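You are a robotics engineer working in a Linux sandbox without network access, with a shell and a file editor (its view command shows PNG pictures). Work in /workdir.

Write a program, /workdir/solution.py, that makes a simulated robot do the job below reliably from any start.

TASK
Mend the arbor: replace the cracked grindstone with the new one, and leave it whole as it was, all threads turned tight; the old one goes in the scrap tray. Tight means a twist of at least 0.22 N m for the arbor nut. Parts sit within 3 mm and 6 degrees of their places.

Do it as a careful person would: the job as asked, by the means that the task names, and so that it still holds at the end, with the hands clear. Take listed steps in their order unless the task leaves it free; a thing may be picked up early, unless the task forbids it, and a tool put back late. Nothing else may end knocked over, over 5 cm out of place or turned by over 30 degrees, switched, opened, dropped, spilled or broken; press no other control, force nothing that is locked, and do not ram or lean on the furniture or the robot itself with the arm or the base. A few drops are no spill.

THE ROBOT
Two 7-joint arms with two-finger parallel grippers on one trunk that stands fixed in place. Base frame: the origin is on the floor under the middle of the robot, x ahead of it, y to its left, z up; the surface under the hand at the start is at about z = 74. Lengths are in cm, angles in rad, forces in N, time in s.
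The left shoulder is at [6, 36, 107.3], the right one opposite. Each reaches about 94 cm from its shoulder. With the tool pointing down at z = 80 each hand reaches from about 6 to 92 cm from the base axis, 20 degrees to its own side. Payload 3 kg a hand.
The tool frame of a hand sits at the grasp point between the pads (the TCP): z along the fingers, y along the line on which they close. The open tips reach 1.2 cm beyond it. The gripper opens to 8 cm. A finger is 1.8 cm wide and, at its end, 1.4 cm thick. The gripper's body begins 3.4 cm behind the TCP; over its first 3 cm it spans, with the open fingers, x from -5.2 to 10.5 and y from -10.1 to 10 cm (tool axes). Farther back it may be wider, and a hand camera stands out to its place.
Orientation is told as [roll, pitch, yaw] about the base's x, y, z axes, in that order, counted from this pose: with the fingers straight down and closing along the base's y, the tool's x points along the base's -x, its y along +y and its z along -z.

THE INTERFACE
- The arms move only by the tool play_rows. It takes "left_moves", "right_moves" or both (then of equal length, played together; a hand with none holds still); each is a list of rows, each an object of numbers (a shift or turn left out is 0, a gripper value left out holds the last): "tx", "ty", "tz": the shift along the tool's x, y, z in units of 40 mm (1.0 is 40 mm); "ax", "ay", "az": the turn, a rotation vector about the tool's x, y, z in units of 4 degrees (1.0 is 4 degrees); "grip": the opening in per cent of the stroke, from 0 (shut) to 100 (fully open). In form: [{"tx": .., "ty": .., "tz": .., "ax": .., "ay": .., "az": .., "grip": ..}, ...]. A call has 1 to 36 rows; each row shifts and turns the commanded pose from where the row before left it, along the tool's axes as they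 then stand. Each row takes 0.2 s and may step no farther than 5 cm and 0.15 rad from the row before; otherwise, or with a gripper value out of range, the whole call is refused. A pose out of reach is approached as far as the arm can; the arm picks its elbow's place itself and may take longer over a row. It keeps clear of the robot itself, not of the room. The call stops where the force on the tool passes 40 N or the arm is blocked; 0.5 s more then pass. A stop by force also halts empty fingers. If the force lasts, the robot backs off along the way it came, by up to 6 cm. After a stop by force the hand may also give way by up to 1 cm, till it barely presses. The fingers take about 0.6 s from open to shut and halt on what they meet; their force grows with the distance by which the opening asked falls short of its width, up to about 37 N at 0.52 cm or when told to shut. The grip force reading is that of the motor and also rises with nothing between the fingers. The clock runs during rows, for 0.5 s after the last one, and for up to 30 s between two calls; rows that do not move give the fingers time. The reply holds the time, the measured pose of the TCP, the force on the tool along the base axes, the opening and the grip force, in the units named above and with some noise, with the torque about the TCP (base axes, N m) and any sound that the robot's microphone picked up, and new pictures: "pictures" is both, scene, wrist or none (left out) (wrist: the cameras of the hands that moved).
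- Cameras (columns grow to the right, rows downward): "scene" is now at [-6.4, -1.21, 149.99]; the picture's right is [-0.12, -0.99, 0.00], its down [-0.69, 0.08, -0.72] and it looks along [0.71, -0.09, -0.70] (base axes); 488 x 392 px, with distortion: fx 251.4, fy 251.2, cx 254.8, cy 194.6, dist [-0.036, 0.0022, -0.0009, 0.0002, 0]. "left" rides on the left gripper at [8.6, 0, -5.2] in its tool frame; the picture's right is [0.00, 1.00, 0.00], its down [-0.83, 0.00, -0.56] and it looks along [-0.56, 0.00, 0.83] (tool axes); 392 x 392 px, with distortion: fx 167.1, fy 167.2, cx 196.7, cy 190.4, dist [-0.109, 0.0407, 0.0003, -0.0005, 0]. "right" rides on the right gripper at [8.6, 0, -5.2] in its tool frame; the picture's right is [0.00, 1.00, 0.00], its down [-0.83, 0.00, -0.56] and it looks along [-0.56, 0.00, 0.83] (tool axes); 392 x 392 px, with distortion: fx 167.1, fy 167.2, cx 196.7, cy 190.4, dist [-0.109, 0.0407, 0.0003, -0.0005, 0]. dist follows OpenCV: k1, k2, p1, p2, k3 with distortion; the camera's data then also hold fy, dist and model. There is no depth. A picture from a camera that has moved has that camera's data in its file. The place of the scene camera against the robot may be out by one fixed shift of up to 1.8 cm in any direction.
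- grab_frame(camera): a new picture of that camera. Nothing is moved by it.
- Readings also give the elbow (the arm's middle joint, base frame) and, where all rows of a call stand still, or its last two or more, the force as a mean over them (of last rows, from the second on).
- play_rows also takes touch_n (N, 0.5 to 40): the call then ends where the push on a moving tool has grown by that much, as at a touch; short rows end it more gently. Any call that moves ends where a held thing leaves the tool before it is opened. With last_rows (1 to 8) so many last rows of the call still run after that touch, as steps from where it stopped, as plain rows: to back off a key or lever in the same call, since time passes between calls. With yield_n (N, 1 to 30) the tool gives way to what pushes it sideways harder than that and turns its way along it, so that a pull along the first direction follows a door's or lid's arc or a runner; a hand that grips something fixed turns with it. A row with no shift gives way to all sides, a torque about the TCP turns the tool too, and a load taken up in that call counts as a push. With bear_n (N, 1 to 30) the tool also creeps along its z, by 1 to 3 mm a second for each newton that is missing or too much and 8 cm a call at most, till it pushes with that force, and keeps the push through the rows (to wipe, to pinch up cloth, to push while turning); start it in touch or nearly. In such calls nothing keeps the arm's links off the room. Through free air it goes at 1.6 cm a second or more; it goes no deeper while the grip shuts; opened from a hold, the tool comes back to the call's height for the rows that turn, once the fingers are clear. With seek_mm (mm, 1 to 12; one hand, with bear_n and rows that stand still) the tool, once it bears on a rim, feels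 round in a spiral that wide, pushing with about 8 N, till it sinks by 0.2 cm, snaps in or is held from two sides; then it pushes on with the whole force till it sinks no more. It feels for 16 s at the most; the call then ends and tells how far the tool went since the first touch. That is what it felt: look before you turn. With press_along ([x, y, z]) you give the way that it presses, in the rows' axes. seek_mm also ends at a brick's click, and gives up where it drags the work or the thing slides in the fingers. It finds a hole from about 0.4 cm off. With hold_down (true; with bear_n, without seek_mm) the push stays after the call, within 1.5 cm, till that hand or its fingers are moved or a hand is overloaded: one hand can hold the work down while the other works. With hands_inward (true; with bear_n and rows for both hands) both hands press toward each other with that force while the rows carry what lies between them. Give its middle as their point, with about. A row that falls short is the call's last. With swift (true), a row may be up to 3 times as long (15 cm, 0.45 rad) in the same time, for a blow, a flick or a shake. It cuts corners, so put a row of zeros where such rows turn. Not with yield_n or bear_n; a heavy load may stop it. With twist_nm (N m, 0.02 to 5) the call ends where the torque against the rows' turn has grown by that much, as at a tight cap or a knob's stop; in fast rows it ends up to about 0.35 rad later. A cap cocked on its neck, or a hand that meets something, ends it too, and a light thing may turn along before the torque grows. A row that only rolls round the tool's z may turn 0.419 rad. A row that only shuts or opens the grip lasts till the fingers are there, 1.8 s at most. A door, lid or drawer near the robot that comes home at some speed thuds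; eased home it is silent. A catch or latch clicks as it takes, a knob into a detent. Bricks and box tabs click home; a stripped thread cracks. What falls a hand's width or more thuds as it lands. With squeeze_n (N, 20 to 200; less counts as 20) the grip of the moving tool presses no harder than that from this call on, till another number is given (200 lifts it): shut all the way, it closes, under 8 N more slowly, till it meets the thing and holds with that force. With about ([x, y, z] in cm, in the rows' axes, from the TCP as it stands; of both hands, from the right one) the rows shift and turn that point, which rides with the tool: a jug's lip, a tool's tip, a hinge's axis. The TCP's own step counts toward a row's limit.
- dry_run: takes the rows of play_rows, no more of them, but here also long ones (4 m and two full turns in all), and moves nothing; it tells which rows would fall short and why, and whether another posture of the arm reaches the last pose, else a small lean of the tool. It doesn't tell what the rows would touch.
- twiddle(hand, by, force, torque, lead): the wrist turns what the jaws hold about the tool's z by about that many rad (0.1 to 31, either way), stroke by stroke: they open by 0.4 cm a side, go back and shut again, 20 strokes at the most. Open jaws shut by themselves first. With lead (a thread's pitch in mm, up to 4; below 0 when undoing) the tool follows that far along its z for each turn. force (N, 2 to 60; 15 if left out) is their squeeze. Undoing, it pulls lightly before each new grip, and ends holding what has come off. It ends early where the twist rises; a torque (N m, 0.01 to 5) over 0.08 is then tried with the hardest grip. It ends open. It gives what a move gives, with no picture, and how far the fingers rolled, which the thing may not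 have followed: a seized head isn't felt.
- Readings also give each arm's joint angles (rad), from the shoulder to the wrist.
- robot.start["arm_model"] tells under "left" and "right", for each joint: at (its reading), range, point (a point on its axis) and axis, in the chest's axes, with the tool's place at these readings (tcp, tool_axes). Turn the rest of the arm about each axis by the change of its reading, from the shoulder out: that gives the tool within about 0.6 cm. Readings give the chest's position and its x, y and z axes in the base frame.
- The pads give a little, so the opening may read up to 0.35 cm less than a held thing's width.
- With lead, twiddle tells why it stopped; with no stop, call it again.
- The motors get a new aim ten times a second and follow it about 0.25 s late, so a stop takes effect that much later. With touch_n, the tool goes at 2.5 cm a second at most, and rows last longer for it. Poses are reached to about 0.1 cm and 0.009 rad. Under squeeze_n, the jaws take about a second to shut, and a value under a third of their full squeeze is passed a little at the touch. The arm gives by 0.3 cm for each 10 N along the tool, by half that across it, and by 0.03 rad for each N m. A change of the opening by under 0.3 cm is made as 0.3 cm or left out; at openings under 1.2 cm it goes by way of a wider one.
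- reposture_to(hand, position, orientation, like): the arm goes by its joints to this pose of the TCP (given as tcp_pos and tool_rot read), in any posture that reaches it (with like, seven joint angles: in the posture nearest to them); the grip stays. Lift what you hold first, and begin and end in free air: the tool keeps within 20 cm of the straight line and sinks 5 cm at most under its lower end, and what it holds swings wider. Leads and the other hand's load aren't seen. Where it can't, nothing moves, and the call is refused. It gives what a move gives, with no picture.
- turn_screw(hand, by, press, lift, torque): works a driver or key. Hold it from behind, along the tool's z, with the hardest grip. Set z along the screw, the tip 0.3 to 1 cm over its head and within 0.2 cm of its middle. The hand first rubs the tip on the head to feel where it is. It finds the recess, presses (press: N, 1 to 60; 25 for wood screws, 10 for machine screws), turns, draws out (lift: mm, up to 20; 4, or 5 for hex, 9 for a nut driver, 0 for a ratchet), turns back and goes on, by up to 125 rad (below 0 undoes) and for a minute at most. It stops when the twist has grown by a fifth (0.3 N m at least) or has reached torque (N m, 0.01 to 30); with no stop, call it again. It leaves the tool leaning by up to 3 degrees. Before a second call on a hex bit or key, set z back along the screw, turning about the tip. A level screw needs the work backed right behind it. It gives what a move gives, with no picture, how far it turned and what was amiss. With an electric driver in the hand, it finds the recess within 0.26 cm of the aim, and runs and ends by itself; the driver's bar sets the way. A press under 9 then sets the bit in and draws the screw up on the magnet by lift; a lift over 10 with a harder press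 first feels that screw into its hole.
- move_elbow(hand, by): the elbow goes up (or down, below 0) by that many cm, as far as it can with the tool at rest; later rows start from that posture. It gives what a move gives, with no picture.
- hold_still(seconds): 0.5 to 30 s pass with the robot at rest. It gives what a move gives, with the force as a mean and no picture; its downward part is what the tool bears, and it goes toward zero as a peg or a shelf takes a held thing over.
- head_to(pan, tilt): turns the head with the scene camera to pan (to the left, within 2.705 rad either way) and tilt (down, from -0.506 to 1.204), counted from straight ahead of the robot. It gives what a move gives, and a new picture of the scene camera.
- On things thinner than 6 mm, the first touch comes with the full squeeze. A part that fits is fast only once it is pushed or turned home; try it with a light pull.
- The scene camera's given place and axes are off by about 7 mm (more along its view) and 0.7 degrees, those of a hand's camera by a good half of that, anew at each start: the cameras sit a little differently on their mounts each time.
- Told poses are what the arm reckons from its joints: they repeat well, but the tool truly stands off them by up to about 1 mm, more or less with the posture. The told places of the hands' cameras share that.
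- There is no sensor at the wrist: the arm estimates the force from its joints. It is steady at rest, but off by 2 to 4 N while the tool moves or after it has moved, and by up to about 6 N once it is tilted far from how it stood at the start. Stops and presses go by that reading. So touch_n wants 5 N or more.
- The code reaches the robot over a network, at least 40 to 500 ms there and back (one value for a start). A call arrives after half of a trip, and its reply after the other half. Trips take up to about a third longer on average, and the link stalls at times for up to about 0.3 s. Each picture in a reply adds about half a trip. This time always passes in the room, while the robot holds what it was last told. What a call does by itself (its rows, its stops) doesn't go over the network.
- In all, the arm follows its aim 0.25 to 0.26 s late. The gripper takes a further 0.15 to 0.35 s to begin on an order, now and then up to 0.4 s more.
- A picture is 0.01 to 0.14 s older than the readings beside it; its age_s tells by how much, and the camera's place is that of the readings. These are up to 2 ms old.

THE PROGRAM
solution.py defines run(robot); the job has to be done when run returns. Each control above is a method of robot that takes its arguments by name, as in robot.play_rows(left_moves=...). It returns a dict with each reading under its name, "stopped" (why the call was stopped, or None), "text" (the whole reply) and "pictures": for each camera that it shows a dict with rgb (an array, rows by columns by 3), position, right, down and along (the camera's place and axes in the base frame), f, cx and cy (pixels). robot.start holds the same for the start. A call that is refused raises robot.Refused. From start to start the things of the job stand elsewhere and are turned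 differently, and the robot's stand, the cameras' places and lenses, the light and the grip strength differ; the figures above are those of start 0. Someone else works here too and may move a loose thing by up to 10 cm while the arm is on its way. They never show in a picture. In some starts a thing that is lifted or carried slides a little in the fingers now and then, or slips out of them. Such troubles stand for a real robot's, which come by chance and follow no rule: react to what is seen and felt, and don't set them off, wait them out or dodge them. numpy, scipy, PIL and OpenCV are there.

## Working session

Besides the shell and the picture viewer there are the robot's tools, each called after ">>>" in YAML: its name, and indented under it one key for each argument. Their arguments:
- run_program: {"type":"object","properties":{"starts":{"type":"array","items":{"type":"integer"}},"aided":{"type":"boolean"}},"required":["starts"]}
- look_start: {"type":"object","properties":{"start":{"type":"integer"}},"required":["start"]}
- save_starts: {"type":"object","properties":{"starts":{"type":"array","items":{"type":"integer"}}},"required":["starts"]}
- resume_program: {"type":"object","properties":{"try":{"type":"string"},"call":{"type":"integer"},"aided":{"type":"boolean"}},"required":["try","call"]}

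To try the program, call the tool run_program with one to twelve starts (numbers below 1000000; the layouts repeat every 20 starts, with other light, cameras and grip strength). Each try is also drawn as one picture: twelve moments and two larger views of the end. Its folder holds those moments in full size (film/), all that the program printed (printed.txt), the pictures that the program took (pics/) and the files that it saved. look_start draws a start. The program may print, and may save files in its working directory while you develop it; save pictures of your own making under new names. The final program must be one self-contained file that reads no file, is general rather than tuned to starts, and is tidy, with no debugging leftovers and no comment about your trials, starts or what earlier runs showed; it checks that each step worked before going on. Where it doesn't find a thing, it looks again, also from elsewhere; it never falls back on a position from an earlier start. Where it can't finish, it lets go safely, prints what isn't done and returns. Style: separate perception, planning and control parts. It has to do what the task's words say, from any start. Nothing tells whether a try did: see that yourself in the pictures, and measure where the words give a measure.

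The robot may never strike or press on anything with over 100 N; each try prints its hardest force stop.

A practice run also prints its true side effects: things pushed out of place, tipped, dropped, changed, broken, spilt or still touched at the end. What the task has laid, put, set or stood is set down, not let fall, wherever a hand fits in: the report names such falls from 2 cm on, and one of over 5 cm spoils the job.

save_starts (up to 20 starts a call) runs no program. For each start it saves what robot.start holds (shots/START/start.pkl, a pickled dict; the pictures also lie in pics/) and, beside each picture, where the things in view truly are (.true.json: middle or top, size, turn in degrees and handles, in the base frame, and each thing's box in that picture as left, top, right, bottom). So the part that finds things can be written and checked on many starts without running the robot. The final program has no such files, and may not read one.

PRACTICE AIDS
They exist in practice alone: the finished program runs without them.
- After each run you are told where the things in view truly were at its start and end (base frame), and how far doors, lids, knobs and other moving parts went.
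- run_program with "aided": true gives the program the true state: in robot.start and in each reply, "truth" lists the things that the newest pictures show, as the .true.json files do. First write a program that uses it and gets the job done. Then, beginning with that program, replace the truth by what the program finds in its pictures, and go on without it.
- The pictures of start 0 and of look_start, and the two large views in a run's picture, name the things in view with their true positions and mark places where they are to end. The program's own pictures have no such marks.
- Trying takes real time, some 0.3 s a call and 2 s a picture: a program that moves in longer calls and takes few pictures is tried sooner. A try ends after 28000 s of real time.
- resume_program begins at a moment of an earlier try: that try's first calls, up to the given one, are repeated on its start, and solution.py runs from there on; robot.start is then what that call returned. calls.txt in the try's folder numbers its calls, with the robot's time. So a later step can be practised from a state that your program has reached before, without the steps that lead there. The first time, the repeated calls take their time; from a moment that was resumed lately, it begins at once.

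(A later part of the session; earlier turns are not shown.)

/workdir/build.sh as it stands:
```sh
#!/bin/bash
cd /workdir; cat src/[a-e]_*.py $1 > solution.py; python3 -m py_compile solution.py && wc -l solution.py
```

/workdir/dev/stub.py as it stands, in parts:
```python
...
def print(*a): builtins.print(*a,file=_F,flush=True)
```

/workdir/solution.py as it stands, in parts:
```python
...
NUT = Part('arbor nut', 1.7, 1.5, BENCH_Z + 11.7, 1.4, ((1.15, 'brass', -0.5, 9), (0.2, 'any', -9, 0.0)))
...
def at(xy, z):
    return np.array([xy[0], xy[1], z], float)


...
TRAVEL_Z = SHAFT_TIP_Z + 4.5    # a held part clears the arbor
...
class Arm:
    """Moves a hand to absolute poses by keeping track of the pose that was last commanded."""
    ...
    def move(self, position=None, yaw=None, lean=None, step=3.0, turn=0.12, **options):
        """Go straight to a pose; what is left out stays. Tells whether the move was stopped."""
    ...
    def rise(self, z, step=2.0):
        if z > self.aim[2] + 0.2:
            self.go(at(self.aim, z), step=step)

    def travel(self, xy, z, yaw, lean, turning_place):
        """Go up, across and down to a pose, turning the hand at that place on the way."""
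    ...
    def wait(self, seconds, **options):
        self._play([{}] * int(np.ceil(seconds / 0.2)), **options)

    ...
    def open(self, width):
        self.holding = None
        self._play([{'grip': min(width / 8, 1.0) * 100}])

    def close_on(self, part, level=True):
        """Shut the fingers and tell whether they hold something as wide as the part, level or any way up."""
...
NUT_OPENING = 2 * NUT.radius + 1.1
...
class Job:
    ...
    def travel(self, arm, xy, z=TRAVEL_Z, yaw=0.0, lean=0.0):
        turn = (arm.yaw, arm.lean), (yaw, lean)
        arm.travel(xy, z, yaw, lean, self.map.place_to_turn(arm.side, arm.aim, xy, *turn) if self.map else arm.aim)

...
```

>>> run_program:
  starts: [100,101,102,103,104,105,106,107,108,109]
  aided: false

```text
start 100: the program ran to its end; ended at 993 s after 422 calls; force stops 0; side effects: none; picture: runs/043_start100/film.png
truly, at the start (base frame, cm): new grindstone middle [57.0, -19.2, 75.2], turned 134.0 degrees; steel flange middle [71.5, -11.0, 83.8], turned -90.0 degrees; spacer sleeve middle [71.5, -11.0, 85.0], turned -90.0 degrees; arbor nut middle [71.5, -11.0, 86.4], turned -90.0 degrees; cracked grindstone middle [71.5, -11.0, 82.1], turned -90.0 degrees; arbor tray top [73.0, 12.2, 74.4], turned -118.0 degrees; polish bar middle [64.0, 28.5, 74.8], turned 3.0 degrees; scrap tray middle [73.0, 12.2, 75.5], turned -118.0 degrees; brown mailer right inner wall middle [64.7, 40.6, 74.1], turned to 0.0 degrees (shut 90.0, open 0.0); dressing stick middle [79.5, 28.5, 74.8], turned -4.0 degrees; brown mailer right wall top middle [64.7, 44.5, 74.1], turned to 0.0 degrees (shut 90.0, open 0.0); brown mailer right outer wall middle [64.7, 48.5, 74.1], turned to -0.0 degrees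 (shut 90.0, open 0.0); brown mailer right front ear middle [55.3, 49.9, 74.1], turned to -0.0 degrees (shut 90.0, open 0.0); brown mailer right back ear middle [74.1, 49.9, 74.1], turned to 0.0 degrees (shut 90.0, open 0.0)
truly, at the end (base frame, cm): new grindstone middle [71.5, -11.0, 82.1], turned 134.0 degrees; steel flange middle [71.6, -11.0, 83.8], turned -86.0 degrees; arbor nut middle [71.5, -11.0, 86.4], turned -128.0 degrees; cracked grindstone middle [73.6, 12.3, 75.6], turned -79.0 degrees; arbor tray top [73.0, 12.2, 74.4], turned -118.0 degrees; brown mailer right front ear middle [55.3, 49.9, 74.1], turned to -0.0 degrees (shut 90.0, open 0.0); polish bar middle [64.0, 28.5, 74.8], turned 3.0 degrees; brown mailer right inner wall middle [64.7, 40.6, 74.1], turned to 0.0 degrees (shut 90.0, open 0.0); brown mailer right wall top middle [64.7, 44.5, 74.1], turned to 0.0 degrees (shut 90.0, open 0.0); brown mailer right outer wall middle [64.7, 48.5, 74.1], turned to -0.0 degrees (shut 90.0, open 0.0)
truly, parts that move: brown mailer right inner wall turns from 90 (shut) to 0 (open) degrees: 0 at the start, 0 to 0 on the way, 0 at the end; brown mailer right wall top turns from 90 (shut) to 0 (open) degrees: 0 at the start, 0 to 0 on the way, 0 at the end; brown mailer right outer wall turns from 90 (shut) to 0 (open) degrees: -0 at the start, -0 to -0 on the way, -0 at the end; brown mailer right front ear turns from 90 (shut) to 0 (open) degrees: -0 at the start, -0 to -0 on the way, -0 at the end; brown mailer right back ear turns from 90 (shut) to 0 (open) degrees: 0 at the start, 0 to 0 on the way, 0 at the end; brown mailer right lid wing turns from 90 (shut) to 0 (open) degrees: 0 at the start, 0 to 0 on the way, 0 at the end
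The arbor is mended.

start 101: the program ran to its end; ended at 708 s after 356 calls; force stops 0; side effects: none; picture: runs/043_start101/film.png
truly, at the start (base frame, cm): new grindstone middle [52.0, -25.6, 75.2], turned -51.0 degrees; steel flange middle [66.5, -11.0, 83.8], turned -90.0 degrees; spacer sleeve middle [66.5, -11.0, 85.0], turned -90.0 degrees; arbor nut middle [66.5, -11.0, 86.4], turned -90.0 degrees; cracked grindstone middle [66.5, -11.0, 82.1], turned -90.0 degrees; arbor tray top [62.3, 5.1, 74.4], turned -86.0 degrees; scrap tray middle [62.3, 5.1, 75.5], turned -86.0 degrees; polish bar middle [59.0, 28.5, 74.8], turned 3.0 degrees; dressing stick middle [74.5, 28.5, 74.8], turned -4.0 degrees; leaflet middle [86.4, -13.6, 87.3], turned -98.0 degrees; brown mailer right inner wall middle [59.7, 40.6, 74.1], turned to 0.0 degrees (shut 90.0, open 0.0); brown mailer right wall top middle [59.7, 44.5, 74.1], turned to 0.0 degrees (shut 90.0, open 0.0)
truly, at the end (base frame, cm): new grindstone middle [66.5, -11.0, 82.1], turned -51.0 degrees; steel flange middle [66.5, -11.0, 83.8], turned -91.0 degrees; spacer sleeve middle [66.4, -11.0, 85.0], turned -90.0 degrees; arbor nut middle [66.5, -11.0, 86.4], turned -144.0 degrees; cracked grindstone middle [62.4, 5.1, 75.6], turned -125.0 degrees; arbor tray top [62.3, 5.1, 74.4], turned -86.0 degrees; brown mailer right front ear middle [50.3, 49.9, 74.1], turned to -0.0 degrees (shut 90.0, open 0.0); brown mailer right inner wall middle [59.7, 40.6, 74.1], turned to 0.0 degrees (shut 90.0, open 0.0); polish bar middle [59.0, 28.5, 74.8], turned 3.0 degrees; brown mailer right wall top middle [59.7, 44.5, 74.1], turned to 0.0 degrees (shut 90.0, open 0.0); brown mailer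 right outer wall middle [59.7, 48.5, 74.1], turned to -0.0 degrees (shut 90.0, open 0.0); brown mailer front wall middle [50.2, 62.0, 74.1], turned to -0.0 degrees (shut 90.0, open 0.0)
truly, parts that move: brown mailer right inner wall turns from 90 (shut) to 0 (open) degrees: 0 at the start, 0 to 0 on the way, 0 at the end; brown mailer right wall top turns from 90 (shut) to 0 (open) degrees: 0 at the start, 0 to 0 on the way, 0 at the end; brown mailer right outer wall turns from 90 (shut) to 0 (open) degrees: -0 at the start, -0 to -0 on the way, -0 at the end; brown mailer right front ear turns from 90 (shut) to 0 (open) degrees: -0 at the start, -0 to -0 on the way, -0 at the end; brown mailer front wall turns from 90 (shut) to 0 (open) degrees: -0 at the start, -0 to -0 on the way, -0 at the end
The arbor is mended.

start 102: the program ran to its end; ended at 753 s after 383 calls; force stops 0; side effects: none; picture: runs/043_start102/film.png
truly, at the start (base frame, cm): new grindstone middle [60.7, -36.8, 75.2], turned -76.0 degrees; steel flange middle [71.5, -16.0, 83.8], turned -90.0 degrees; arbor nut middle [71.5, -16.0, 86.4], turned -90.0 degrees; cracked grindstone middle [71.5, -16.0, 82.1], turned -90.0 degrees; arbor tray top [60.0, -3.7, 74.4], turned -68.0 degrees; scrap tray middle [60.0, -3.7, 75.5], turned -68.0 degrees; polish bar middle [64.0, 23.5, 74.8], turned 3.0 degrees
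truly, at the end (base frame, cm): new grindstone middle [71.4, -16.0, 82.1], turned -76.0 degrees; steel flange middle [71.5, -16.1, 83.8], turned -90.0 degrees; arbor nut middle [71.5, -16.0, 86.4], turned -141.0 degrees; cracked grindstone middle [60.0, -3.7, 75.6], turned -107.0 degrees; arbor tray top [60.0, -3.7, 74.4], turned -68.0 degrees; brown mailer right front ear middle [55.3, 44.9, 74.1], turned to -0.0 degrees (shut 90.0, open 0.0); brown mailer right wall top middle [64.8, 39.5, 74.1], turned to 0.0 degrees (shut 90.0, open 0.0); brown mailer right inner wall middle [64.8, 35.6, 74.1], turned to 0.0 degrees (shut 90.0, open 0.0); brown mailer front wall middle [55.2, 57.0, 74.1], turned to -0.0 degrees (shut 90.0, open 0.0); brown mailer right outer wall middle [64.8, 43.5, 74.1], turned to -0.0 degrees (shut 90.0, open 0.0); polish bar middle [64.0, 23.5, 74.8], turned 3.0 degrees
truly, parts that move: brown mailer right front ear turns from 90 (shut) to 0 (open) degrees: -0 at the start, -0 to -0 on the way, -0 at the end; brown mailer right wall top turns from 90 (shut) to 0 (open) degrees: 0 at the start, 0 to 0 on the way, 0 at the end; brown mailer right inner wall turns from 90 (shut) to 0 (open) degrees: 0 at the start, 0 to 0 on the way, 0 at the end; brown mailer front wall turns from 90 (shut) to 0 (open) degrees: -0 at the start, -0 to -0 on the way, -0 at the end; brown mailer right outer wall turns from 90 (shut) to 0 (open) degrees: -0 at the start, -0 to -0 on the way, -0 at the end
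The arbor is mended.

start 103: the program ran to its end; ended at 666 s after 358 calls; force stops 0; side effects: none; picture: runs/043_start103/film.png
truly, at the start (base frame, cm): new grindstone middle [57.3, -22.2, 75.2], turned -159.0 degrees; steel flange middle [66.5, -11.0, 83.8], turned -90.0 degrees; spacer sleeve middle [66.5, -11.0, 85.0], turned -90.0 degrees; arbor nut middle [66.5, -11.0, 86.4], turned -90.0 degrees; cracked grindstone middle [66.5, -11.0, 82.1], turned -90.0 degrees; arbor tray top [61.0, 8.8, 74.4], turned -63.0 degrees; scrap tray middle [61.0, 8.8, 75.5], turned -63.0 degrees; polish bar middle [59.0, 28.5, 74.8], turned 3.0 degrees; dressing stick middle [74.5, 28.5, 74.8], turned -4.0 degrees; brown mailer right inner wall middle [59.8, 40.6, 74.1], turned to 0.0 degrees (shut 90.0, open 0.0)
truly, at the end (base frame, cm): new grindstone middle [66.6, -11.0, 82.1], turned -159.0 degrees; steel flange middle [66.5, -11.0, 83.8], turned -90.0 degrees; spacer sleeve middle [66.5, -11.1, 85.0], turned -90.0 degrees; arbor nut middle [66.5, -11.0, 86.4], turned -142.0 degrees; cracked grindstone middle [61.0, 8.9, 75.6], turned -101.0 degrees; arbor tray top [61.0, 8.8, 74.4], turned -63.0 degrees; brown mailer right front ear middle [50.3, 49.9, 74.1], turned to -0.0 degrees (shut 90.0, open 0.0); brown mailer right inner wall middle [59.8, 40.6, 74.1], turned to 0.0 degrees (shut 90.0, open 0.0); polish bar middle [59.0, 28.5, 74.8], turned 3.0 degrees; brown mailer right wall top middle [59.8, 44.5, 74.1], turned to 0.0 degrees (shut 90.0, open 0.0); brown mailer right outer wall middle [59.8, 48.5, 74.1], turned to -0.0 degrees (shut 90.0, open 0.0); brown mailer front wall middle [50.2, 62.0, 74.1], turned to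 -0.0 degrees (shut 90.0, open 0.0)
truly, parts that move: brown mailer right inner wall turns from 90 (shut) to 0 (open) degrees: 0 at the start, 0 to 0 on the way, 0 at the end; brown mailer right wall top turns from 90 (shut) to 0 (open) degrees: 0 at the start, 0 to 0 on the way, 0 at the end; brown mailer right front ear turns from 90 (shut) to 0 (open) degrees: -0 at the start, -0 to -0 on the way, -0 at the end; brown mailer right outer wall turns from 90 (shut) to 0 (open) degrees: -0 at the start, -0 to -0 on the way, -0 at the end; brown mailer front wall turns from 90 (shut) to 0 (open) degrees: -0 at the start, -0 to -0 on the way, -0 at the end; brown mailer right back ear turns from 90 (shut) to 0 (open) degrees: 0 at the start, 0 to 0 on the way, 0 at the end
The arbor is mended.

start 104: the program ran to its end; ended at 693 s after 374 calls; force stops 0; side effects: none; picture: runs/043_start104/film.png
truly, at the start (base frame, cm): new grindstone middle [68.0, -9.3, 75.2], turned -176.0 degrees; steel flange middle [61.5, -16.0, 83.8], turned -90.0 degrees; spacer sleeve middle [61.5, -16.0, 85.0], turned -90.0 degrees; arbor nut middle [61.5, -16.0, 86.4], turned -90.0 degrees; cracked grindstone middle [61.5, -16.0, 82.1], turned -90.0 degrees; arbor tray top [54.1, 5.6, 74.4], turned -60.0 degrees; polish bar middle [54.0, 23.5, 74.8], turned 3.0 degrees; scrap tray middle [54.1, 5.6, 75.5], turned -60.0 degrees; dressing stick middle [69.5, 23.5, 74.8], turned -4.0 degrees; brown mailer right inner wall middle [54.8, 35.6, 74.1], turned to 0.0 degrees (shut 90.0, open 0.0)
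truly, at the end (base frame, cm): new grindstone middle [61.5, -16.0, 82.1], turned 177.0 degrees; steel flange middle [61.5, -16.0, 83.8], turned -90.0 degrees; spacer sleeve middle [61.5, -15.9, 85.0], turned -87.0 degrees; arbor nut middle [61.5, -16.0, 86.4], turned -147.0 degrees; cracked grindstone middle [54.2, 5.9, 75.6], turned -95.0 degrees; arbor tray top [54.1, 5.6, 74.4], turned -60.0 degrees; brown mailer right front ear middle [45.3, 44.9, 74.1], turned to -0.0 degrees (shut 90.0, open 0.0); brown mailer right wall top middle [54.8, 39.5, 74.1], turned to 0.0 degrees (shut 90.0, open 0.0); brown mailer right inner wall middle [54.8, 35.6, 74.1], turned to 0.0 degrees (shut 90.0, open 0.0); brown mailer right outer wall middle [54.8, 43.5, 74.1], turned to -0.0 degrees (shut 90.0, open 0.0); polish bar middle [54.0, 23.5, 74.8], turned 3.0 degrees; brown mailer front wall middle [45.2, 57.0, 74.1], turned to -0.0 degrees (shut 90.0, open 0.0); brown mailer middle [54.8, 57.0, 74.1], turned -90.0 degrees; brown mailer right back ear middle [64.2, 44.9, 74.1], turned to 0.0 degrees (shut 90.0, open 0.0)
truly, parts that move: brown mailer right inner wall turns from 90 (shut) to 0 (open) degrees: 0 at the start, 0 to 0 on the way, 0 at the end; brown mailer right wall top turns from 90 (shut) to 0 (open) degrees: 0 at the start, 0 to 0 on the way, 0 at the end; brown mailer right outer wall turns from 90 (shut) to 0 (open) degrees: -0 at the start, -0 to -0 on the way, -0 at the end; brown mailer right front ear turns from 90 (shut) to 0 (open) degrees: -0 at the start, -0 to -0 on the way, -0 at the end; brown mailer front wall turns from 90 (shut) to 0 (open) degrees: -0 at the start, -0 to -0 on the way, -0 at the end; brown mailer right back ear turns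 from 90 (shut) to 0 (open) degrees: 0 at the start, 0 to 0 on the way, 0 at the end
The arbor is mended.

start 105: the program ran to its end; ended at 718 s after 379 calls; force stops 0; side effects: none; picture: runs/043_start105/film.png
truly, at the start (base frame, cm): new grindstone middle [40.1, -40.2, 75.2], turned -126.0 degrees; steel flange middle [46.5, -11.0, 83.8], turned -90.0 degrees; spacer sleeve middle [46.5, -11.0, 85.0], turned -90.0 degrees; arbor nut middle [46.5, -11.0, 86.4], turned -90.0 degrees; cracked grindstone middle [46.5, -11.0, 82.1], turned -90.0 degrees; arbor tray top [42.3, 7.7, 74.4], turned -108.0 degrees; scrap tray middle [42.3, 7.7, 75.5], turned -108.0 degrees; polish bar middle [39.0, 28.5, 74.8], turned 3.0 degrees; dressing stick middle [54.5, 28.5, 74.8], turned -4.0 degrees
truly, at the end (base frame, cm): new grindstone middle [46.5, -11.0, 82.1], turned -138.0 degrees; steel flange middle [46.5, -11.0, 83.8], turned -90.0 degrees; spacer sleeve middle [46.5, -10.9, 85.0], turned -90.0 degrees; arbor nut middle [46.5, -11.0, 86.4], turned -148.0 degrees; cracked grindstone middle [42.4, 7.6, 75.6], turned -67.0 degrees; arbor tray top [42.3, 7.7, 74.4], turned -108.0 degrees; leaflet middle [69.1, -22.0, 87.3], turned -100.0 degrees; brown mailer right inner wall middle [39.7, 40.6, 74.1], turned to 0.0 degrees (shut 90.0, open 0.0); brown mailer right wall top middle [39.7, 44.5, 74.1], turned to 0.0 degrees (shut 90.0, open 0.0); polish bar middle [39.0, 28.5, 74.8], turned 3.0 degrees; brown mailer right outer wall middle [39.7, 48.5, 74.1], turned to -0.0 degrees (shut 90.0, open 0.0); brown mailer right back ear middle [49.1, 49.9, 74.1], turned to 0.0 degrees (shut 90.0, open 0.0); dressing stick middle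 [54.5, 28.5, 74.8], turned -4.0 degrees; brown mailer right front ear middle [30.3, 49.9, 74.1], turned to -0.0 degrees (shut 90.0, open 0.0); brown mailer right lid wing middle [58.7, 50.6, 74.1], turned to 0.0 degrees (shut 90.0, open 0.0); brown mailer middle [39.7, 62.0, 74.1], turned -90.0 degrees
truly, parts that move: brown mailer right inner wall turns from 90 (shut) to 0 (open) degrees: 0 at the start, 0 to 0 on the way, 0 at the end; brown mailer right wall top turns from 90 (shut) to 0 (open) degrees: 0 at the start, 0 to 0 on the way, 0 at the end; brown mailer right outer wall turns from 90 (shut) to 0 (open) degrees: -0 at the start, -0 to -0 on the way, -0 at the end; brown mailer right back ear turns from 90 (shut) to 0 (open) degrees: 0 at the start, 0 to 0 on the way, 0 at the end; brown mailer right front ear turns from 90 (shut) to 0 (open) degrees: -0 at the start, -0 to -0 on the way, -0 at the end; brown mailer right lid wing turns from 90 (shut) to 0 (open) degrees: 0 at the start, 0 to 0 on the way, 0 at the end; brown mailer back wall turns from 90 (shut) to 0 (open) degrees: -0 at the start, -0 to -0 on the way, -0 at the end
The arbor is mended.

start 106: the program ran to its end; ended at 721 s after 368 calls; force stops 0; side effects: none; picture: runs/043_start106/film.png
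truly, at the start (base frame, cm): new grindstone middle [55.2, -17.2, 75.2], turned -78.0 degrees; steel flange middle [66.5, -11.0, 83.8], turned -90.0 degrees; spacer sleeve middle [66.5, -11.0, 85.0], turned -90.0 degrees; arbor nut middle [66.5, -11.0, 86.4], turned -90.0 degrees; cracked grindstone middle [66.5, -11.0, 82.1], turned -90.0 degrees; arbor tray top [64.8, 9.0, 74.4], turned -108.0 degrees; polish bar middle [59.0, 28.5, 74.8], turned 3.0 degrees; scrap tray middle [64.8, 9.0, 75.5], turned -108.0 degrees
truly, at the end (base frame, cm): new grindstone middle [66.6, -11.0, 82.1], turned -78.0 degrees; steel flange middle [66.5, -11.0, 83.8], turned -90.0 degrees; spacer sleeve middle [66.6, -11.0, 85.0], turned -84.0 degrees; arbor nut middle [66.5, -11.0, 86.4], turned -143.0 degrees; cracked grindstone middle [64.8, 9.6, 75.6], turned -67.0 degrees; arbor tray top [64.8, 9.0, 74.4], turned -108.0 degrees; brown mailer right front ear middle [50.3, 49.9, 74.1], turned to -0.0 degrees (shut 90.0, open 0.0); brown mailer right inner wall middle [59.8, 40.6, 74.1], turned to 0.0 degrees (shut 90.0, open 0.0); polish bar middle [59.0, 28.5, 74.8], turned 3.0 degrees; brown mailer right wall top middle [59.8, 44.5, 74.1], turned to 0.0 degrees (shut 90.0, open 0.0); brown mailer right outer wall middle [59.8, 48.5, 74.1], turned to -0.0 degrees (shut 90.0, open 0.0); brown mailer front wall middle [50.2, 62.0, 74.1], turned to -0.0 degrees (shut 90.0, open 0.0)
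truly, parts that move: brown mailer right inner wall turns from 90 (shut) to 0 (open) degrees: 0 at the start, 0 to 0 on the way, 0 at the end; brown mailer right front ear turns from 90 (shut) to 0 (open) degrees: -0 at the start, -0 to -0 on the way, -0 at the end; brown mailer right wall top turns from 90 (shut) to 0 (open) degrees: 0 at the start, 0 to 0 on the way, 0 at the end; brown mailer right outer wall turns from 90 (shut) to 0 (open) degrees: -0 at the start, -0 to -0 on the way, -0 at the end; brown mailer front wall turns from 90 (shut) to 0 (open) degrees: -0 at the start, -0 to -0 on the way, -0 at the end; brown mailer right back ear turns from 90 (shut) to 0 (open) degrees: 0 at the start, 0 to 0 on the way, 0 at the end
The arbor is mended.

start 107: the program ran to its end; ended at 743 s after 379 calls; force stops 0; side effects: none; picture: runs/043_start107/film.png
truly, at the start (base frame, cm): new grindstone middle [63.2, -39.1, 75.2], turned -15.0 degrees; steel flange middle [66.5, -16.0, 83.8], turned -90.0 degrees; spacer sleeve middle [66.5, -16.0, 85.0], turned -90.0 degrees; arbor nut middle [66.5, -16.0, 86.4], turned -90.0 degrees; cracked grindstone middle [66.5, -16.0, 82.1], turned -90.0 degrees; arbor tray top [55.8, -5.5, 74.4], turned -100.0 degrees; scrap tray middle [55.8, -5.5, 75.5], turned -100.0 degrees
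truly, at the end (base frame, cm): new grindstone middle [66.5, -16.0, 82.1], turned -14.0 degrees; steel flange middle [66.5, -16.0, 83.8], turned -91.0 degrees; arbor nut middle [66.5, -16.0, 86.4], turned -143.0 degrees; cracked grindstone middle [55.9, -5.4, 75.6], turned -61.0 degrees; arbor tray top [55.8, -5.5, 74.4], turned -100.0 degrees; brown mailer right front ear middle [50.3, 44.9, 74.1], turned to -0.0 degrees (shut 90.0, open 0.0); brown mailer right wall top middle [59.7, 39.5, 74.1], turned to 0.0 degrees (shut 90.0, open 0.0); brown mailer right inner wall middle [59.7, 35.6, 74.1], turned to 0.0 degrees (shut 90.0, open 0.0); brown mailer right outer wall middle [59.7, 43.5, 74.1], turned to -0.0 degrees (shut 90.0, open 0.0); brown mailer front wall middle [50.2, 57.0, 74.1], turned to -0.0 degrees (shut 90.0, open 0.0); polish bar middle [59.0, 23.5, 74.8], turned 3.0 degrees; scrap tray middle [55.8, -5.5, 75.5], turned -100.0 degrees; brown mailer middle [59.7, 57.0, 74.1], turned -90.0 degrees
truly, parts that move: brown mailer right front ear turns from 90 (shut) to 0 (open) degrees: -0 at the start, -0 to -0 on the way, -0 at the end; brown mailer right wall top turns from 90 (shut) to 0 (open) degrees: 0 at the start, 0 to 0 on the way, 0 at the end; brown mailer right inner wall turns from 90 (shut) to 0 (open) degrees: 0 at the start, 0 to 0 on the way, 0 at the end; brown mailer right outer wall turns from 90 (shut) to 0 (open) degrees: -0 at the start, -0 to -0 on the way, -0 at the end; brown mailer front wall turns from 90 (shut) to 0 (open) degrees: -0 at the start, -0 to -0 on the way, -0 at the end; brown mailer right back ear turns from 90 (shut) to 0 (open) degrees: 0 at the start, 0 to 0 on the way, 0 at the end
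The arbor is mended.

start 108: the program ran to its end; ended at 899 s after 384 calls; force stops 0; side effects: none; picture: runs/043_start108/film.png
truly, at the start (base frame, cm): new grindstone middle [60.2, -17.8, 75.2], turned -120.0 degrees; steel flange middle [76.5, -11.0, 83.8], turned -90.0 degrees; spacer sleeve middle [76.5, -11.0, 85.0], turned -90.0 degrees; arbor nut middle [76.5, -11.0, 86.4], turned -90.0 degrees; cracked grindstone middle [76.5, -11.0, 82.1], turned -90.0 degrees; arbor tray top [61.6, -4.3, 74.4], turned -98.0 degrees; polish bar middle [69.0, 28.5, 74.8], turned 3.0 degrees; scrap tray middle [61.6, -4.3, 75.5], turned -98.0 degrees; dressing stick middle [84.5, 28.5, 74.8], turned -4.0 degrees; leaflet middle [102.9, 1.2, 87.3], turned -70.0 degrees; brown mailer right inner wall middle [69.7, 40.6, 74.1], turned to 0.0 degrees (shut 90.0, open 0.0)
truly, at the end (base frame, cm): new grindstone middle [76.6, -10.9, 82.1], turned -160.0 degrees; steel flange middle [76.4, -11.0, 83.8], turned -90.0 degrees; spacer sleeve middle [76.6, -11.0, 85.0], turned -90.0 degrees; arbor nut middle [76.5, -11.0, 86.4], turned -139.0 degrees; cracked grindstone middle [61.7, -4.2, 75.6], turned -137.0 degrees; arbor tray top [61.6, -4.3, 74.4], turned -98.0 degrees; brown mailer right front ear middle [60.3, 49.9, 74.1], turned to -0.0 degrees (shut 90.0, open 0.0)
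truly, parts that move: brown mailer right inner wall turns from 90 (shut) to 0 (open) degrees: 0 at the start, 0 to 0 on the way, 0 at the end; brown mailer right wall top turns from 90 (shut) to 0 (open) degrees: 0 at the start, 0 to 0 on the way, 0 at the end; brown mailer right front ear turns from 90 (shut) to 0 (open) degrees: -0 at the start, -0 to -0 on the way, -0 at the end
The arbor is mended.

start 109: the program ran to its end; ended at 705 s after 370 calls; force stops 0; side effects: none; picture: runs/043_start109/film.png
truly, at the start (base frame, cm): new grindstone middle [40.2, -9.0, 75.2], turned 89.0 degrees; steel flange middle [46.5, -11.0, 83.8], turned -90.0 degrees; arbor nut middle [46.5, -11.0, 86.4], turned -90.0 degrees; cracked grindstone middle [46.5, -11.0, 82.1], turned -90.0 degrees; arbor tray top [37.0, 6.9, 74.4], turned -99.0 degrees; dressing stick middle [54.5, 28.5, 74.8], turned -4.0 degrees; leaflet middle [73.6, -5.3, 87.3], turned -107.0 degrees
truly, at the end (base frame, cm): new grindstone middle [46.4, -11.0, 82.1], turned 66.0 degrees; steel flange middle [46.5, -11.0, 83.8], turned -90.0 degrees; arbor nut middle [46.5, -11.0, 86.4], turned -148.0 degrees; cracked grindstone middle [37.3, 7.0, 75.6], turned -61.0 degrees; arbor tray top [37.0, 6.9, 74.4], turned -99.0 degrees; brown mailer right inner wall middle [39.7, 40.6, 74.1], turned to 0.0 degrees (shut 90.0, open 0.0); polish bar middle [39.0, 28.5, 74.8], turned 3.0 degrees; brown mailer right wall top middle [39.7, 44.5, 74.1], turned to 0.0 degrees (shut 90.0, open 0.0); brown mailer right outer wall middle [39.7, 48.5, 74.1], turned to -0.0 degrees (shut 90.0, open 0.0); dressing stick middle [54.5, 28.5, 74.8], turned -4.0 degrees; brown mailer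 right back ear middle [49.1, 49.9, 74.1], turned to 0.0 degrees (shut 90.0, open 0.0); brown mailer right front ear middle [30.3, 49.9, 74.1], turned to -0.0 degrees (shut 90.0, open 0.0); brown mailer right lid wing middle [58.7, 50.6, 74.1], turned to 0.0 degrees (shut 90.0, open 0.0); brown mailer middle [39.7, 62.0, 74.1], turned -90.0 degrees; leaflet middle [73.6, -5.3, 87.3], turned -107.0 degrees; brown mailer back wall middle [49.3, 62.0, 74.1], turned to -0.0 degrees (shut 90.0, open 0.0)
truly, parts that move: brown mailer right inner wall turns from 90 (shut) to 0 (open) degrees: 0 at the start, 0 to 0 on the way, 0 at the end; brown mailer right wall top turns from 90 (shut) to 0 (open) degrees: 0 at the start, 0 to 0 on the way, 0 at the end; brown mailer right back ear turns from 90 (shut) to 0 (open) degrees: 0 at the start, 0 to 0 on the way, 0 at the end; brown mailer right lid wing turns from 90 (shut) to 0 (open) degrees: 0 at the start, 0 to 0 on the way, 0 at the end; brown mailer right outer wall turns from 90 (shut) to 0 (open) degrees: -0 at the start, -0 to -0 on the way, -0 at the end; brown mailer right front ear turns from 90 (shut) to 0 (open) degrees: -0 at the start, -0 to -0 on the way, -0 at the end; brown mailer back wall turns from 90 (shut) to 0 (open) degrees: -0 at the start, -0 to -0 on the way, -0 at the end
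The arbor is mended.
```

```bash
cd /workdir; ls runs/043_start100; head -5 runs/043_start100/calls.txt | cut -c1-250; tail -32 runs/043_start100/calls.txt | cut -c1-250; for d in runs/043_*; do echo $d $(grep -c "left the tool" $d/calls.txt) $(ls $d/pics/*.png | wc -l); done
```

```text
calls.txt
film
film.png
pics
printed.txt
solution.py
1 1.7 s play_rows
2 4.2 s play_rows
3 6.7 s play_rows
4 9.5 s play_rows
5 12.2 s play_rows
391 922.7 s play_rows
392 924.3 s play_rows
393 925.7 s play_rows
394 928.8 s play_rows
395 930.2 s play_rows
396 931.5 s play_rows
397 934.4 s play_rows
398 936.2 s play_rows
399 938.4 s play_rows
400 943.2 s play_rows
401 944.8 s play_rows
402 946.2 s play_rows
403 948.8 s play_rows
404 950.9 s play_rows
405 955.8 s play_rows
406 957.3 s play_rows
407 958.5 s play_rows
408 961.2 s play_rows
409 963.3 s play_rows
410 968.2 s play_rows
411 969.6 s play_rows
412 971.1 s play_rows
413 974.0 s play_rows
414 977.2 s play_rows
415 978.4 s play_rows
416 981.8 s play_rows
417 983.0 s reposture_to
418 984.3 s play_rows
419 986.8 s play_rows
420 989.4 s play_rows
421 991.8 s play_rows
422 993.1 s play_rows
runs/043_start100 0 39
runs/043_start101 0 29
runs/043_start102 0 31
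runs/043_start103 0 29
runs/043_start104 0 31
runs/043_start105 0 31
runs/043_start106 0 29
runs/043_start107 0 29
runs/043_start108 0 31
runs/043_start109 0 31
```

View /workdir/runs/043_start100/film.png

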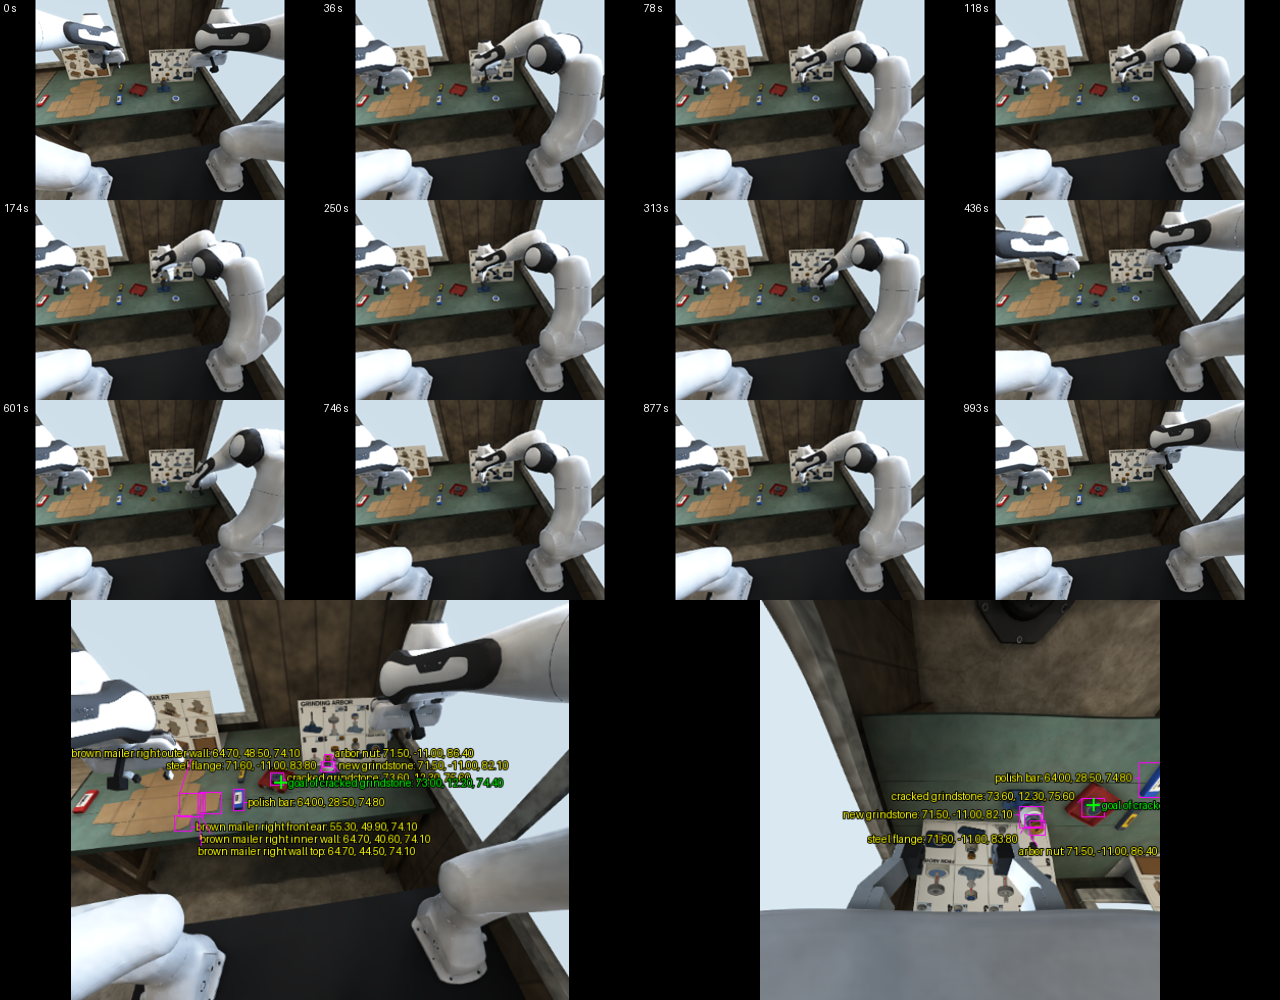

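```bash
cd /workdir; cp solution.py dev/final_3b0d.py; cat > dev/twist.py <<'E'


# ---- dev: measure the twist of the nut at the end of a try ----
def run(robot):
    arm = Arm(robot, 'right')
    def nut():
        arm.wait(0.2, pictures='both')
        t = [t for t in arm.reading['truth'] if t['name'] == 'arbor nut']
        return t[0] if t else None
    axis = np.array(nut()['centre'][:2])
    arm.travel(axis, TRAVEL_Z, 0.0, 0.0, arm.aim)
    print('before', nut())
    arm.open(NUT_OPENING)
    arm.move(at(axis, NUT.seat + NUT.grip), step=0.5, touch_n=10.0)
    arm.wait(0.8); zero = arm.reading['right_moment'][2]
    arm.close_on(NUT); arm.wait(0.6)
    print('grip', arm.reading['right_grasp_force'], 'zero', zero, arm.reading['right_moment'][2])
    out = []
    for i in range(1, 9):
        arm.move(yaw=-0.0175 * i); arm.wait(0.6); out.append(round(arm.reading['right_moment'][2] - zero, 2))
    print('tightening, per degree', out)
    arm.open(NUT_OPENING); arm.rise(TRAVEL_Z); print('after', nut())
    arm.move(at(axis, NUT.seat + NUT.grip), yaw=0.0, step=0.5, touch_n=10.0)
    arm.close_on(NUT); out = []
    for i in range(1, 17):
        arm.move(yaw=0.0175 * i); arm.wait(0.6); out.append(round(arm.reading['right_moment'][2] - zero, 2))
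    print('undoing, per degree', out)
    arm.open(NUT_OPENING); arm.rise(TRAVEL_Z); print('after', nut())
E
./build.sh dev/twist.py
```

```text
1166 solution.py
```

>>> resume_program:
  try: "043_start100"
  call: 422
  aided: true

```text
start 100: the program ran to its end; ended at 1101 s after 67 calls; force stops 0; side effects: none; picture: runs/044_start100/film.png
truly, at the start (base frame, cm): new grindstone middle [57.0, -19.2, 75.2], turned 134.0 degrees; steel flange middle [71.5, -11.0, 83.8], turned -90.0 degrees; spacer sleeve middle [71.5, -11.0, 85.0], turned -90.0 degrees; arbor nut middle [71.5, -11.0, 86.4], turned -90.0 degrees; cracked grindstone middle [71.5, -11.0, 82.1], turned -90.0 degrees; arbor tray top [73.0, 12.2, 74.4], turned -118.0 degrees; polish bar middle [64.0, 28.5, 74.8], turned 3.0 degrees; scrap tray middle [73.0, 12.2, 75.5], turned -118.0 degrees; brown mailer right inner wall middle [64.7, 40.6, 74.1], turned to 0.0 degrees (shut 90.0, open 0.0); dressing stick middle [79.5, 28.5, 74.8], turned -4.0 degrees; brown mailer right wall top middle [64.7, 44.5, 74.1], turned to 0.0 degrees (shut 90.0, open 0.0); brown mailer right outer wall middle [64.7, 48.5, 74.1], turned to -0.0 degrees (shut 90.0, open 0.0); brown mailer right front ear middle [55.3, 49.9, 74.1], turned to -0.0 degrees (shut 90.0, open 0.0); brown mailer right back ear middle [74.1, 49.9, 74.1], turned to 0.0 degrees (shut 90.0, open 0.0)
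truly, at the end (base frame, cm): new grindstone middle [71.5, -11.0, 82.1], turned 134.0 degrees; steel flange middle [71.6, -11.0, 83.8], turned -86.0 degrees; spacer sleeve middle [71.6, -11.0, 85.0], turned -90.0 degrees; arbor nut middle [71.5, -11.0, 86.4], turned -126.0 degrees; cracked grindstone middle [73.6, 12.3, 75.6], turned -79.0 degrees; arbor tray top [73.0, 12.2, 74.4], turned -118.0 degrees; leaflet middle [90.3, -21.8, 87.3], turned -93.0 degrees; scrap tray middle [73.0, 12.2, 75.5], turned -118.0 degrees; brown mailer right front ear middle [55.3, 49.9, 74.1], turned to -0.0 degrees (shut 90.0, open 0.0); polish bar middle [64.0, 28.5, 74.8], turned 3.0 degrees; brown mailer right inner wall middle [64.7, 40.6, 74.1], turned to 0.0 degrees (shut 90.0, open 0.0); brown mailer right wall top middle [64.7, 44.5, 74.1], turned to 0.0 degrees (shut 90.0, open 0.0); dressing stick middle [79.5, 28.5, 74.8], turned -4.0 degrees; brown mailer right outer wall middle [64.7, 48.5, 74.1], turned to -0.0 degrees (shut 90.0, open 0.0)
truly, parts that move: brown mailer right inner wall turns from 90 (shut) to 0 (open) degrees: 0 at the start, 0 to 0 on the way, 0 at the end; brown mailer right wall top turns from 90 (shut) to 0 (open) degrees: 0 at the start, 0 to 0 on the way, 0 at the end; brown mailer right outer wall turns from 90 (shut) to 0 (open) degrees: -0 at the start, -0 to -0 on the way, -0 at the end; brown mailer right front ear turns from 90 (shut) to 0 (open) degrees: -0 at the start, -0 to -0 on the way, -0 at the end; brown mailer right back ear turns from 90 (shut) to 0 (open) degrees: 0 at the start, 0 to 0 on the way, 0 at the end; brown mailer right lid wing turns from 90 (shut) to 0 (open) degrees: 0 at the start, 0 to 0 on the way, 0 at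 the end
before {'name': 'arbor nut', 'centre': [71.5, -11.0, 86.4], 'size': [3.4, 3.4, 1.5], 'yaw': -128.0, 'tilt': 0, 'foot_top_z': [85.7, 87.2]}
grip 34.1 zero 0.17 0.29
tightening, per degree [0.25, -0.03, 0.36, 0.37, 0.06, 0.12, 0.14, 0.08]
after {'name': 'arbor nut', 'centre': [71.5, -11.0, 86.4], 'size': [3.4, 3.4, 1.5], 'yaw': -129.0, 'tilt': 0, 'foot_top_z': [85.7, 87.2]}
undoing, per degree [-0.37, -0.42, -0.19, -0.41, -0.2, -0.04, -0.42, -0.39, -0.05, 0.0, 0.09, -0.05, 0.08, 0.06, 0.09, -0.3]
after {'name': 'arbor nut', 'centre': [71.5, -11.0, 86.4], 'size': [3.4, 3.4, 1.5], 'yaw': -126.0, 'tilt': 0, 'foot_top_z': [85.7, 87.2]}
```

```bash
cd /workdir; cat > dev/twist.py <<'E'


# ---- dev: measure the twist of the nut at the end of a try ----
def run(robot):
    arm = Arm(robot, 'right')
    def nut():
        for _ in range(2):
            arm.wait(0.2, pictures='both')
            t = [t for t in arm.reading['truth'] if t['name'] == 'arbor nut']
            if t: return t[0]
    axis = np.array(nut()['centre'][:2])
    arm.travel(axis, TRAVEL_Z, 0.0, 0.0, arm.aim)
    print('yaw before', nut()['yaw'])
    arm.open(NUT_OPENING)
    arm.move(at(axis, NUT.seat + NUT.grip), step=0.5, touch_n=10.0)
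    def sweep(limits, grip):
        out = []
        for limit in limits:
            arm.move(yaw=0.45, turn=0.3)
            if grip: arm.close_on(NUT)
            force = arm.reading['right_grasp_force']
            stopped = arm.move(yaw=-0.15, turn=0.03, twist_nm=limit)
            turned = np.degrees(0.45 - arm.yaw)
            if grip: arm.open(NUT_OPENING)
            t = nut() if grip else None
            out.append('%.2f:%s(%.0f deg%s)' % (limit, 'STOP' if stopped else 'no', turned, ', nut %s' % (t and t['yaw']) if grip else ''))
        print('grip %.0f N' % force if grip else 'empty', *out)
    sweep((0.02, 0.04, 0.06, 0.09, 0.12, 0.16, 0.2), False)
    sweep((0.25, 0.3, 0.35, 0.4, 0.45, 0.5, 0.55, 0.6), True)
    arm.rise(TRAVEL_Z); print('yaw after', nut()['yaw'])
E
./build.sh dev/twist.py
```

```text
1168 solution.py
```

>>> resume_program:
  try: "043_start100"
  call: 422
  aided: true

```text
start 100: the program ran to its end; ended at 1141 s after 64 calls; force stops 0; side effects: none; picture: runs/045_start100/film.png
truly, at the start (base frame, cm): new grindstone middle [57.0, -19.2, 75.2], turned 134.0 degrees; steel flange middle [71.5, -11.0, 83.8], turned -90.0 degrees; spacer sleeve middle [71.5, -11.0, 85.0], turned -90.0 degrees; arbor nut middle [71.5, -11.0, 86.4], turned -90.0 degrees; cracked grindstone middle [71.5, -11.0, 82.1], turned -90.0 degrees; arbor tray top [73.0, 12.2, 74.4], turned -118.0 degrees; polish bar middle [64.0, 28.5, 74.8], turned 3.0 degrees; scrap tray middle [73.0, 12.2, 75.5], turned -118.0 degrees; brown mailer right inner wall middle [64.7, 40.6, 74.1], turned to 0.0 degrees (shut 90.0, open 0.0); dressing stick middle [79.5, 28.5, 74.8], turned -4.0 degrees; brown mailer right wall top middle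 [64.7, 44.5, 74.1], turned to 0.0 degrees (shut 90.0, open 0.0); brown mailer right outer wall middle [64.7, 48.5, 74.1], turned to -0.0 degrees (shut 90.0, open 0.0); brown mailer right front ear middle [55.3, 49.9, 74.1], turned to -0.0 degrees (shut 90.0, open 0.0); brown mailer right back ear middle [74.1, 49.9, 74.1], turned to 0.0 degrees (shut 90.0, open 0.0)
truly, at the end (base frame, cm): new grindstone middle [71.5, -11.0, 82.1], turned 134.0 degrees; steel flange middle [71.6, -11.0, 83.8], turned -86.0 degrees; spacer sleeve middle [71.6, -11.0, 85.0], turned -90.0 degrees; arbor nut middle [71.5, -11.0, 86.4], turned -130.0 degrees; cracked grindstone middle [73.6, 12.3, 75.6], turned -79.0 degrees; arbor tray top [73.0, 12.2, 74.4], turned -118.0 degrees; leaflet middle [90.3, -21.8, 87.3], turned -93.0 degrees; scrap tray middle [73.0, 12.2, 75.5], turned -118.0 degrees; brown mailer right front ear middle [55.3, 49.9, 74.1], turned to -0.0 degrees (shut 90.0, open 0.0); polish bar middle [64.0, 28.5, 74.8], turned 3.0 degrees; brown mailer right inner wall middle [64.7, 40.6, 74.1], turned to 0.0 degrees (shut 90.0, open 0.0); brown mailer right wall top middle [64.7, 44.5, 74.1], turned to 0.0 degrees (shut 90.0, open 0.0); dressing stick middle [79.5, 28.5, 74.8], turned -4.0 degrees; brown mailer right outer wall middle [64.7, 48.5, 74.1], turned to -0.0 degrees (shut 90.0, open 0.0)
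truly, parts that move: brown mailer right inner wall turns from 90 (shut) to 0 (open) degrees: 0 at the start, 0 to 0 on the way, 0 at the end; brown mailer right wall top turns from 90 (shut) to 0 (open) degrees: 0 at the start, 0 to 0 on the way, 0 at the end; brown mailer right outer wall turns from 90 (shut) to 0 (open) degrees: -0 at the start, -0 to -0 on the way, -0 at the end; brown mailer right front ear turns from 90 (shut) to 0 (open) degrees: -0 at the start, -0 to -0 on the way, -0 at the end; brown mailer right back ear turns from 90 (shut) to 0 (open) degrees: 0 at the start, 0 to 0 on the way, 0 at the end
yaw before -128.0
empty 0.02:STOP(1 deg) 0.04:STOP(14 deg) 0.06:STOP(3 deg) 0.09:STOP(33 deg) 0.12:no(34 deg) 0.16:no(34 deg) 0.20:no(34 deg)
grip 34 N 0.25:STOP(0 deg, nut -128.0) 0.30:STOP(0 deg, nut -128.0) 0.35:STOP(1 deg, nut -128.0) 0.40:no(34 deg, nut -128.0) 0.45:no(34 deg, nut -129.0) 0.50:no(34 deg, nut -129.0) 0.55:no(34 deg, nut -130.0) 0.60:no(34 deg, nut -130.0)
yaw after -130.0
```

>>> resume_program:
  try: "043_start108"
  call: 384
  aided: true

```text
start 108: the program ran to its end; ended at 1064 s after 64 calls; force stops 0; side effects: none; picture: runs/046_start108/film.png
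truly, at the start (base frame, cm): new grindstone middle [60.2, -17.8, 75.2], turned -120.0 degrees; steel flange middle [76.5, -11.0, 83.8], turned -90.0 degrees; spacer sleeve middle [76.5, -11.0, 85.0], turned -90.0 degrees; arbor nut middle [76.5, -11.0, 86.4], turned -90.0 degrees; cracked grindstone middle [76.5, -11.0, 82.1], turned -90.0 degrees; arbor tray top [61.6, -4.3, 74.4], turned -98.0 degrees; polish bar middle [69.0, 28.5, 74.8], turned 3.0 degrees; scrap tray middle [61.6, -4.3, 75.5], turned -98.0 degrees; dressing stick middle [84.5, 28.5, 74.8], turned -4.0 degrees; leaflet middle [102.9, 1.2, 87.3], turned -70.0 degrees; brown mailer right inner wall middle [69.7, 40.6, 74.1], turned to 0.0 degrees (shut 90.0, open 0.0)
truly, at the end (base frame, cm): new grindstone middle [76.6, -10.9, 82.1], turned -160.0 degrees; steel flange middle [76.4, -11.0, 83.8], turned -91.0 degrees; spacer sleeve middle [76.6, -11.0, 85.0], turned -91.0 degrees; arbor nut middle [76.5, -11.0, 86.4], turned -142.0 degrees; cracked grindstone middle [61.7, -4.2, 75.6], turned -137.0 degrees; arbor tray top [61.6, -4.3, 74.4], turned -98.0 degrees; scrap tray middle [61.6, -4.3, 75.5], turned -98.0 degrees; leaflet middle [102.9, 1.2, 87.3], turned -70.0 degrees; brown mailer right front ear middle [60.3, 49.9, 74.1], turned to -0.0 degrees (shut 90.0, open 0.0); polish bar middle [69.0, 28.5, 74.8], turned 3.0 degrees; dressing stick middle [84.5, 28.5, 74.8], turned -4.0 degrees
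truly, parts that move: brown mailer right inner wall turns from 90 (shut) to 0 (open) degrees: 0 at the start, 0 to 0 on the way, 0 at the end; brown mailer right wall top turns from 90 (shut) to 0 (open) degrees: 0 at the start, 0 to 0 on the way, 0 at the end; brown mailer right front ear turns from 90 (shut) to 0 (open) degrees: -0 at the start, -0 to -0 on the way, -0 at the end
yaw before -139.0
empty 0.02:STOP(19 deg) 0.04:STOP(21 deg) 0.06:no(34 deg) 0.09:no(34 deg) 0.12:no(34 deg) 0.16:no(34 deg) 0.20:no(34 deg)
grip 31 N 0.25:STOP(26 deg, nut -140.0) 0.30:STOP(1 deg, nut -140.0) 0.35:STOP(7 deg, nut -140.0) 0.40:no(34 deg, nut -140.0) 0.45:no(34 deg, nut -141.0) 0.50:no(34 deg, nut -141.0) 0.55:no(34 deg, nut -142.0) 0.60:no(34 deg, nut -142.0)
yaw after -142.0
```

```bash
cd /workdir; cat > dev/twist2.py <<'E'


# ---- dev: twist against angle ----
def run(robot):
    arm = Arm(robot, 'right')
    def nut():
        for _ in range(2):
            arm.wait(0.2, pictures='wrist')
            t = [t for t in arm.reading['truth'] if t['name'] == 'arbor nut']
            if t: return t[0]
            arm.wait(0.2, pictures='both')
    def yaw():
        t = nut(); return t and t['yaw']
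    arm.wait(0.2, pictures='both')
    axis = np.array([t for t in arm.reading['truth'] if t['name'] == 'arbor nut'][0]['centre'][:2])
    arm.travel(axis, TRAVEL_Z, 0.0, 0.0, arm.aim)
    print('yaw before', yaw())
    arm.open(NUT_OPENING)
    arm.move(at(axis, NUT.seat + NUT.grip), step=0.5, touch_n=10.0)
    def stroke(a, b, **k):
        arm.move(yaw=a, turn=0.3); arm.close_on(NUT); s = arm.move(yaw=b, **k)
        if 'heard' in arm.reading['text']: print(arm.reading['text'][-200:])
        turned = np.degrees(a - arm.yaw); arm.open(NUT_OPENING)
        return s, turned
    for _ in range(8):
        stroke(0.0, 0.45); y = yaw(); print('loosened to', y)
        if y > -122: break
    for limit in (0.08, 0.08, 0.12, 0.12, 0.16, 0.16, 0.2, 0.2, 0.24, 0.24, 0.28, 0.28, 0.32, 0.32, 0.36):
        s, turned = stroke(0.3, 0.3 - 36 * 0.0079, turn=0.008, twist_nm=limit)
        print('%.2f %s hand %.1f nut %s' % (limit, s, turned, yaw()))
    out = []
    for i in range(24):
        stroke(1.2, -1.0)
        if i < 6 or i % 3 == 2: out.append((i + 1, yaw()))
    print(out)
    arm.rise(TRAVEL_Z)
E
./build.sh dev/twist2.py
```

```text
1174 solution.py
```

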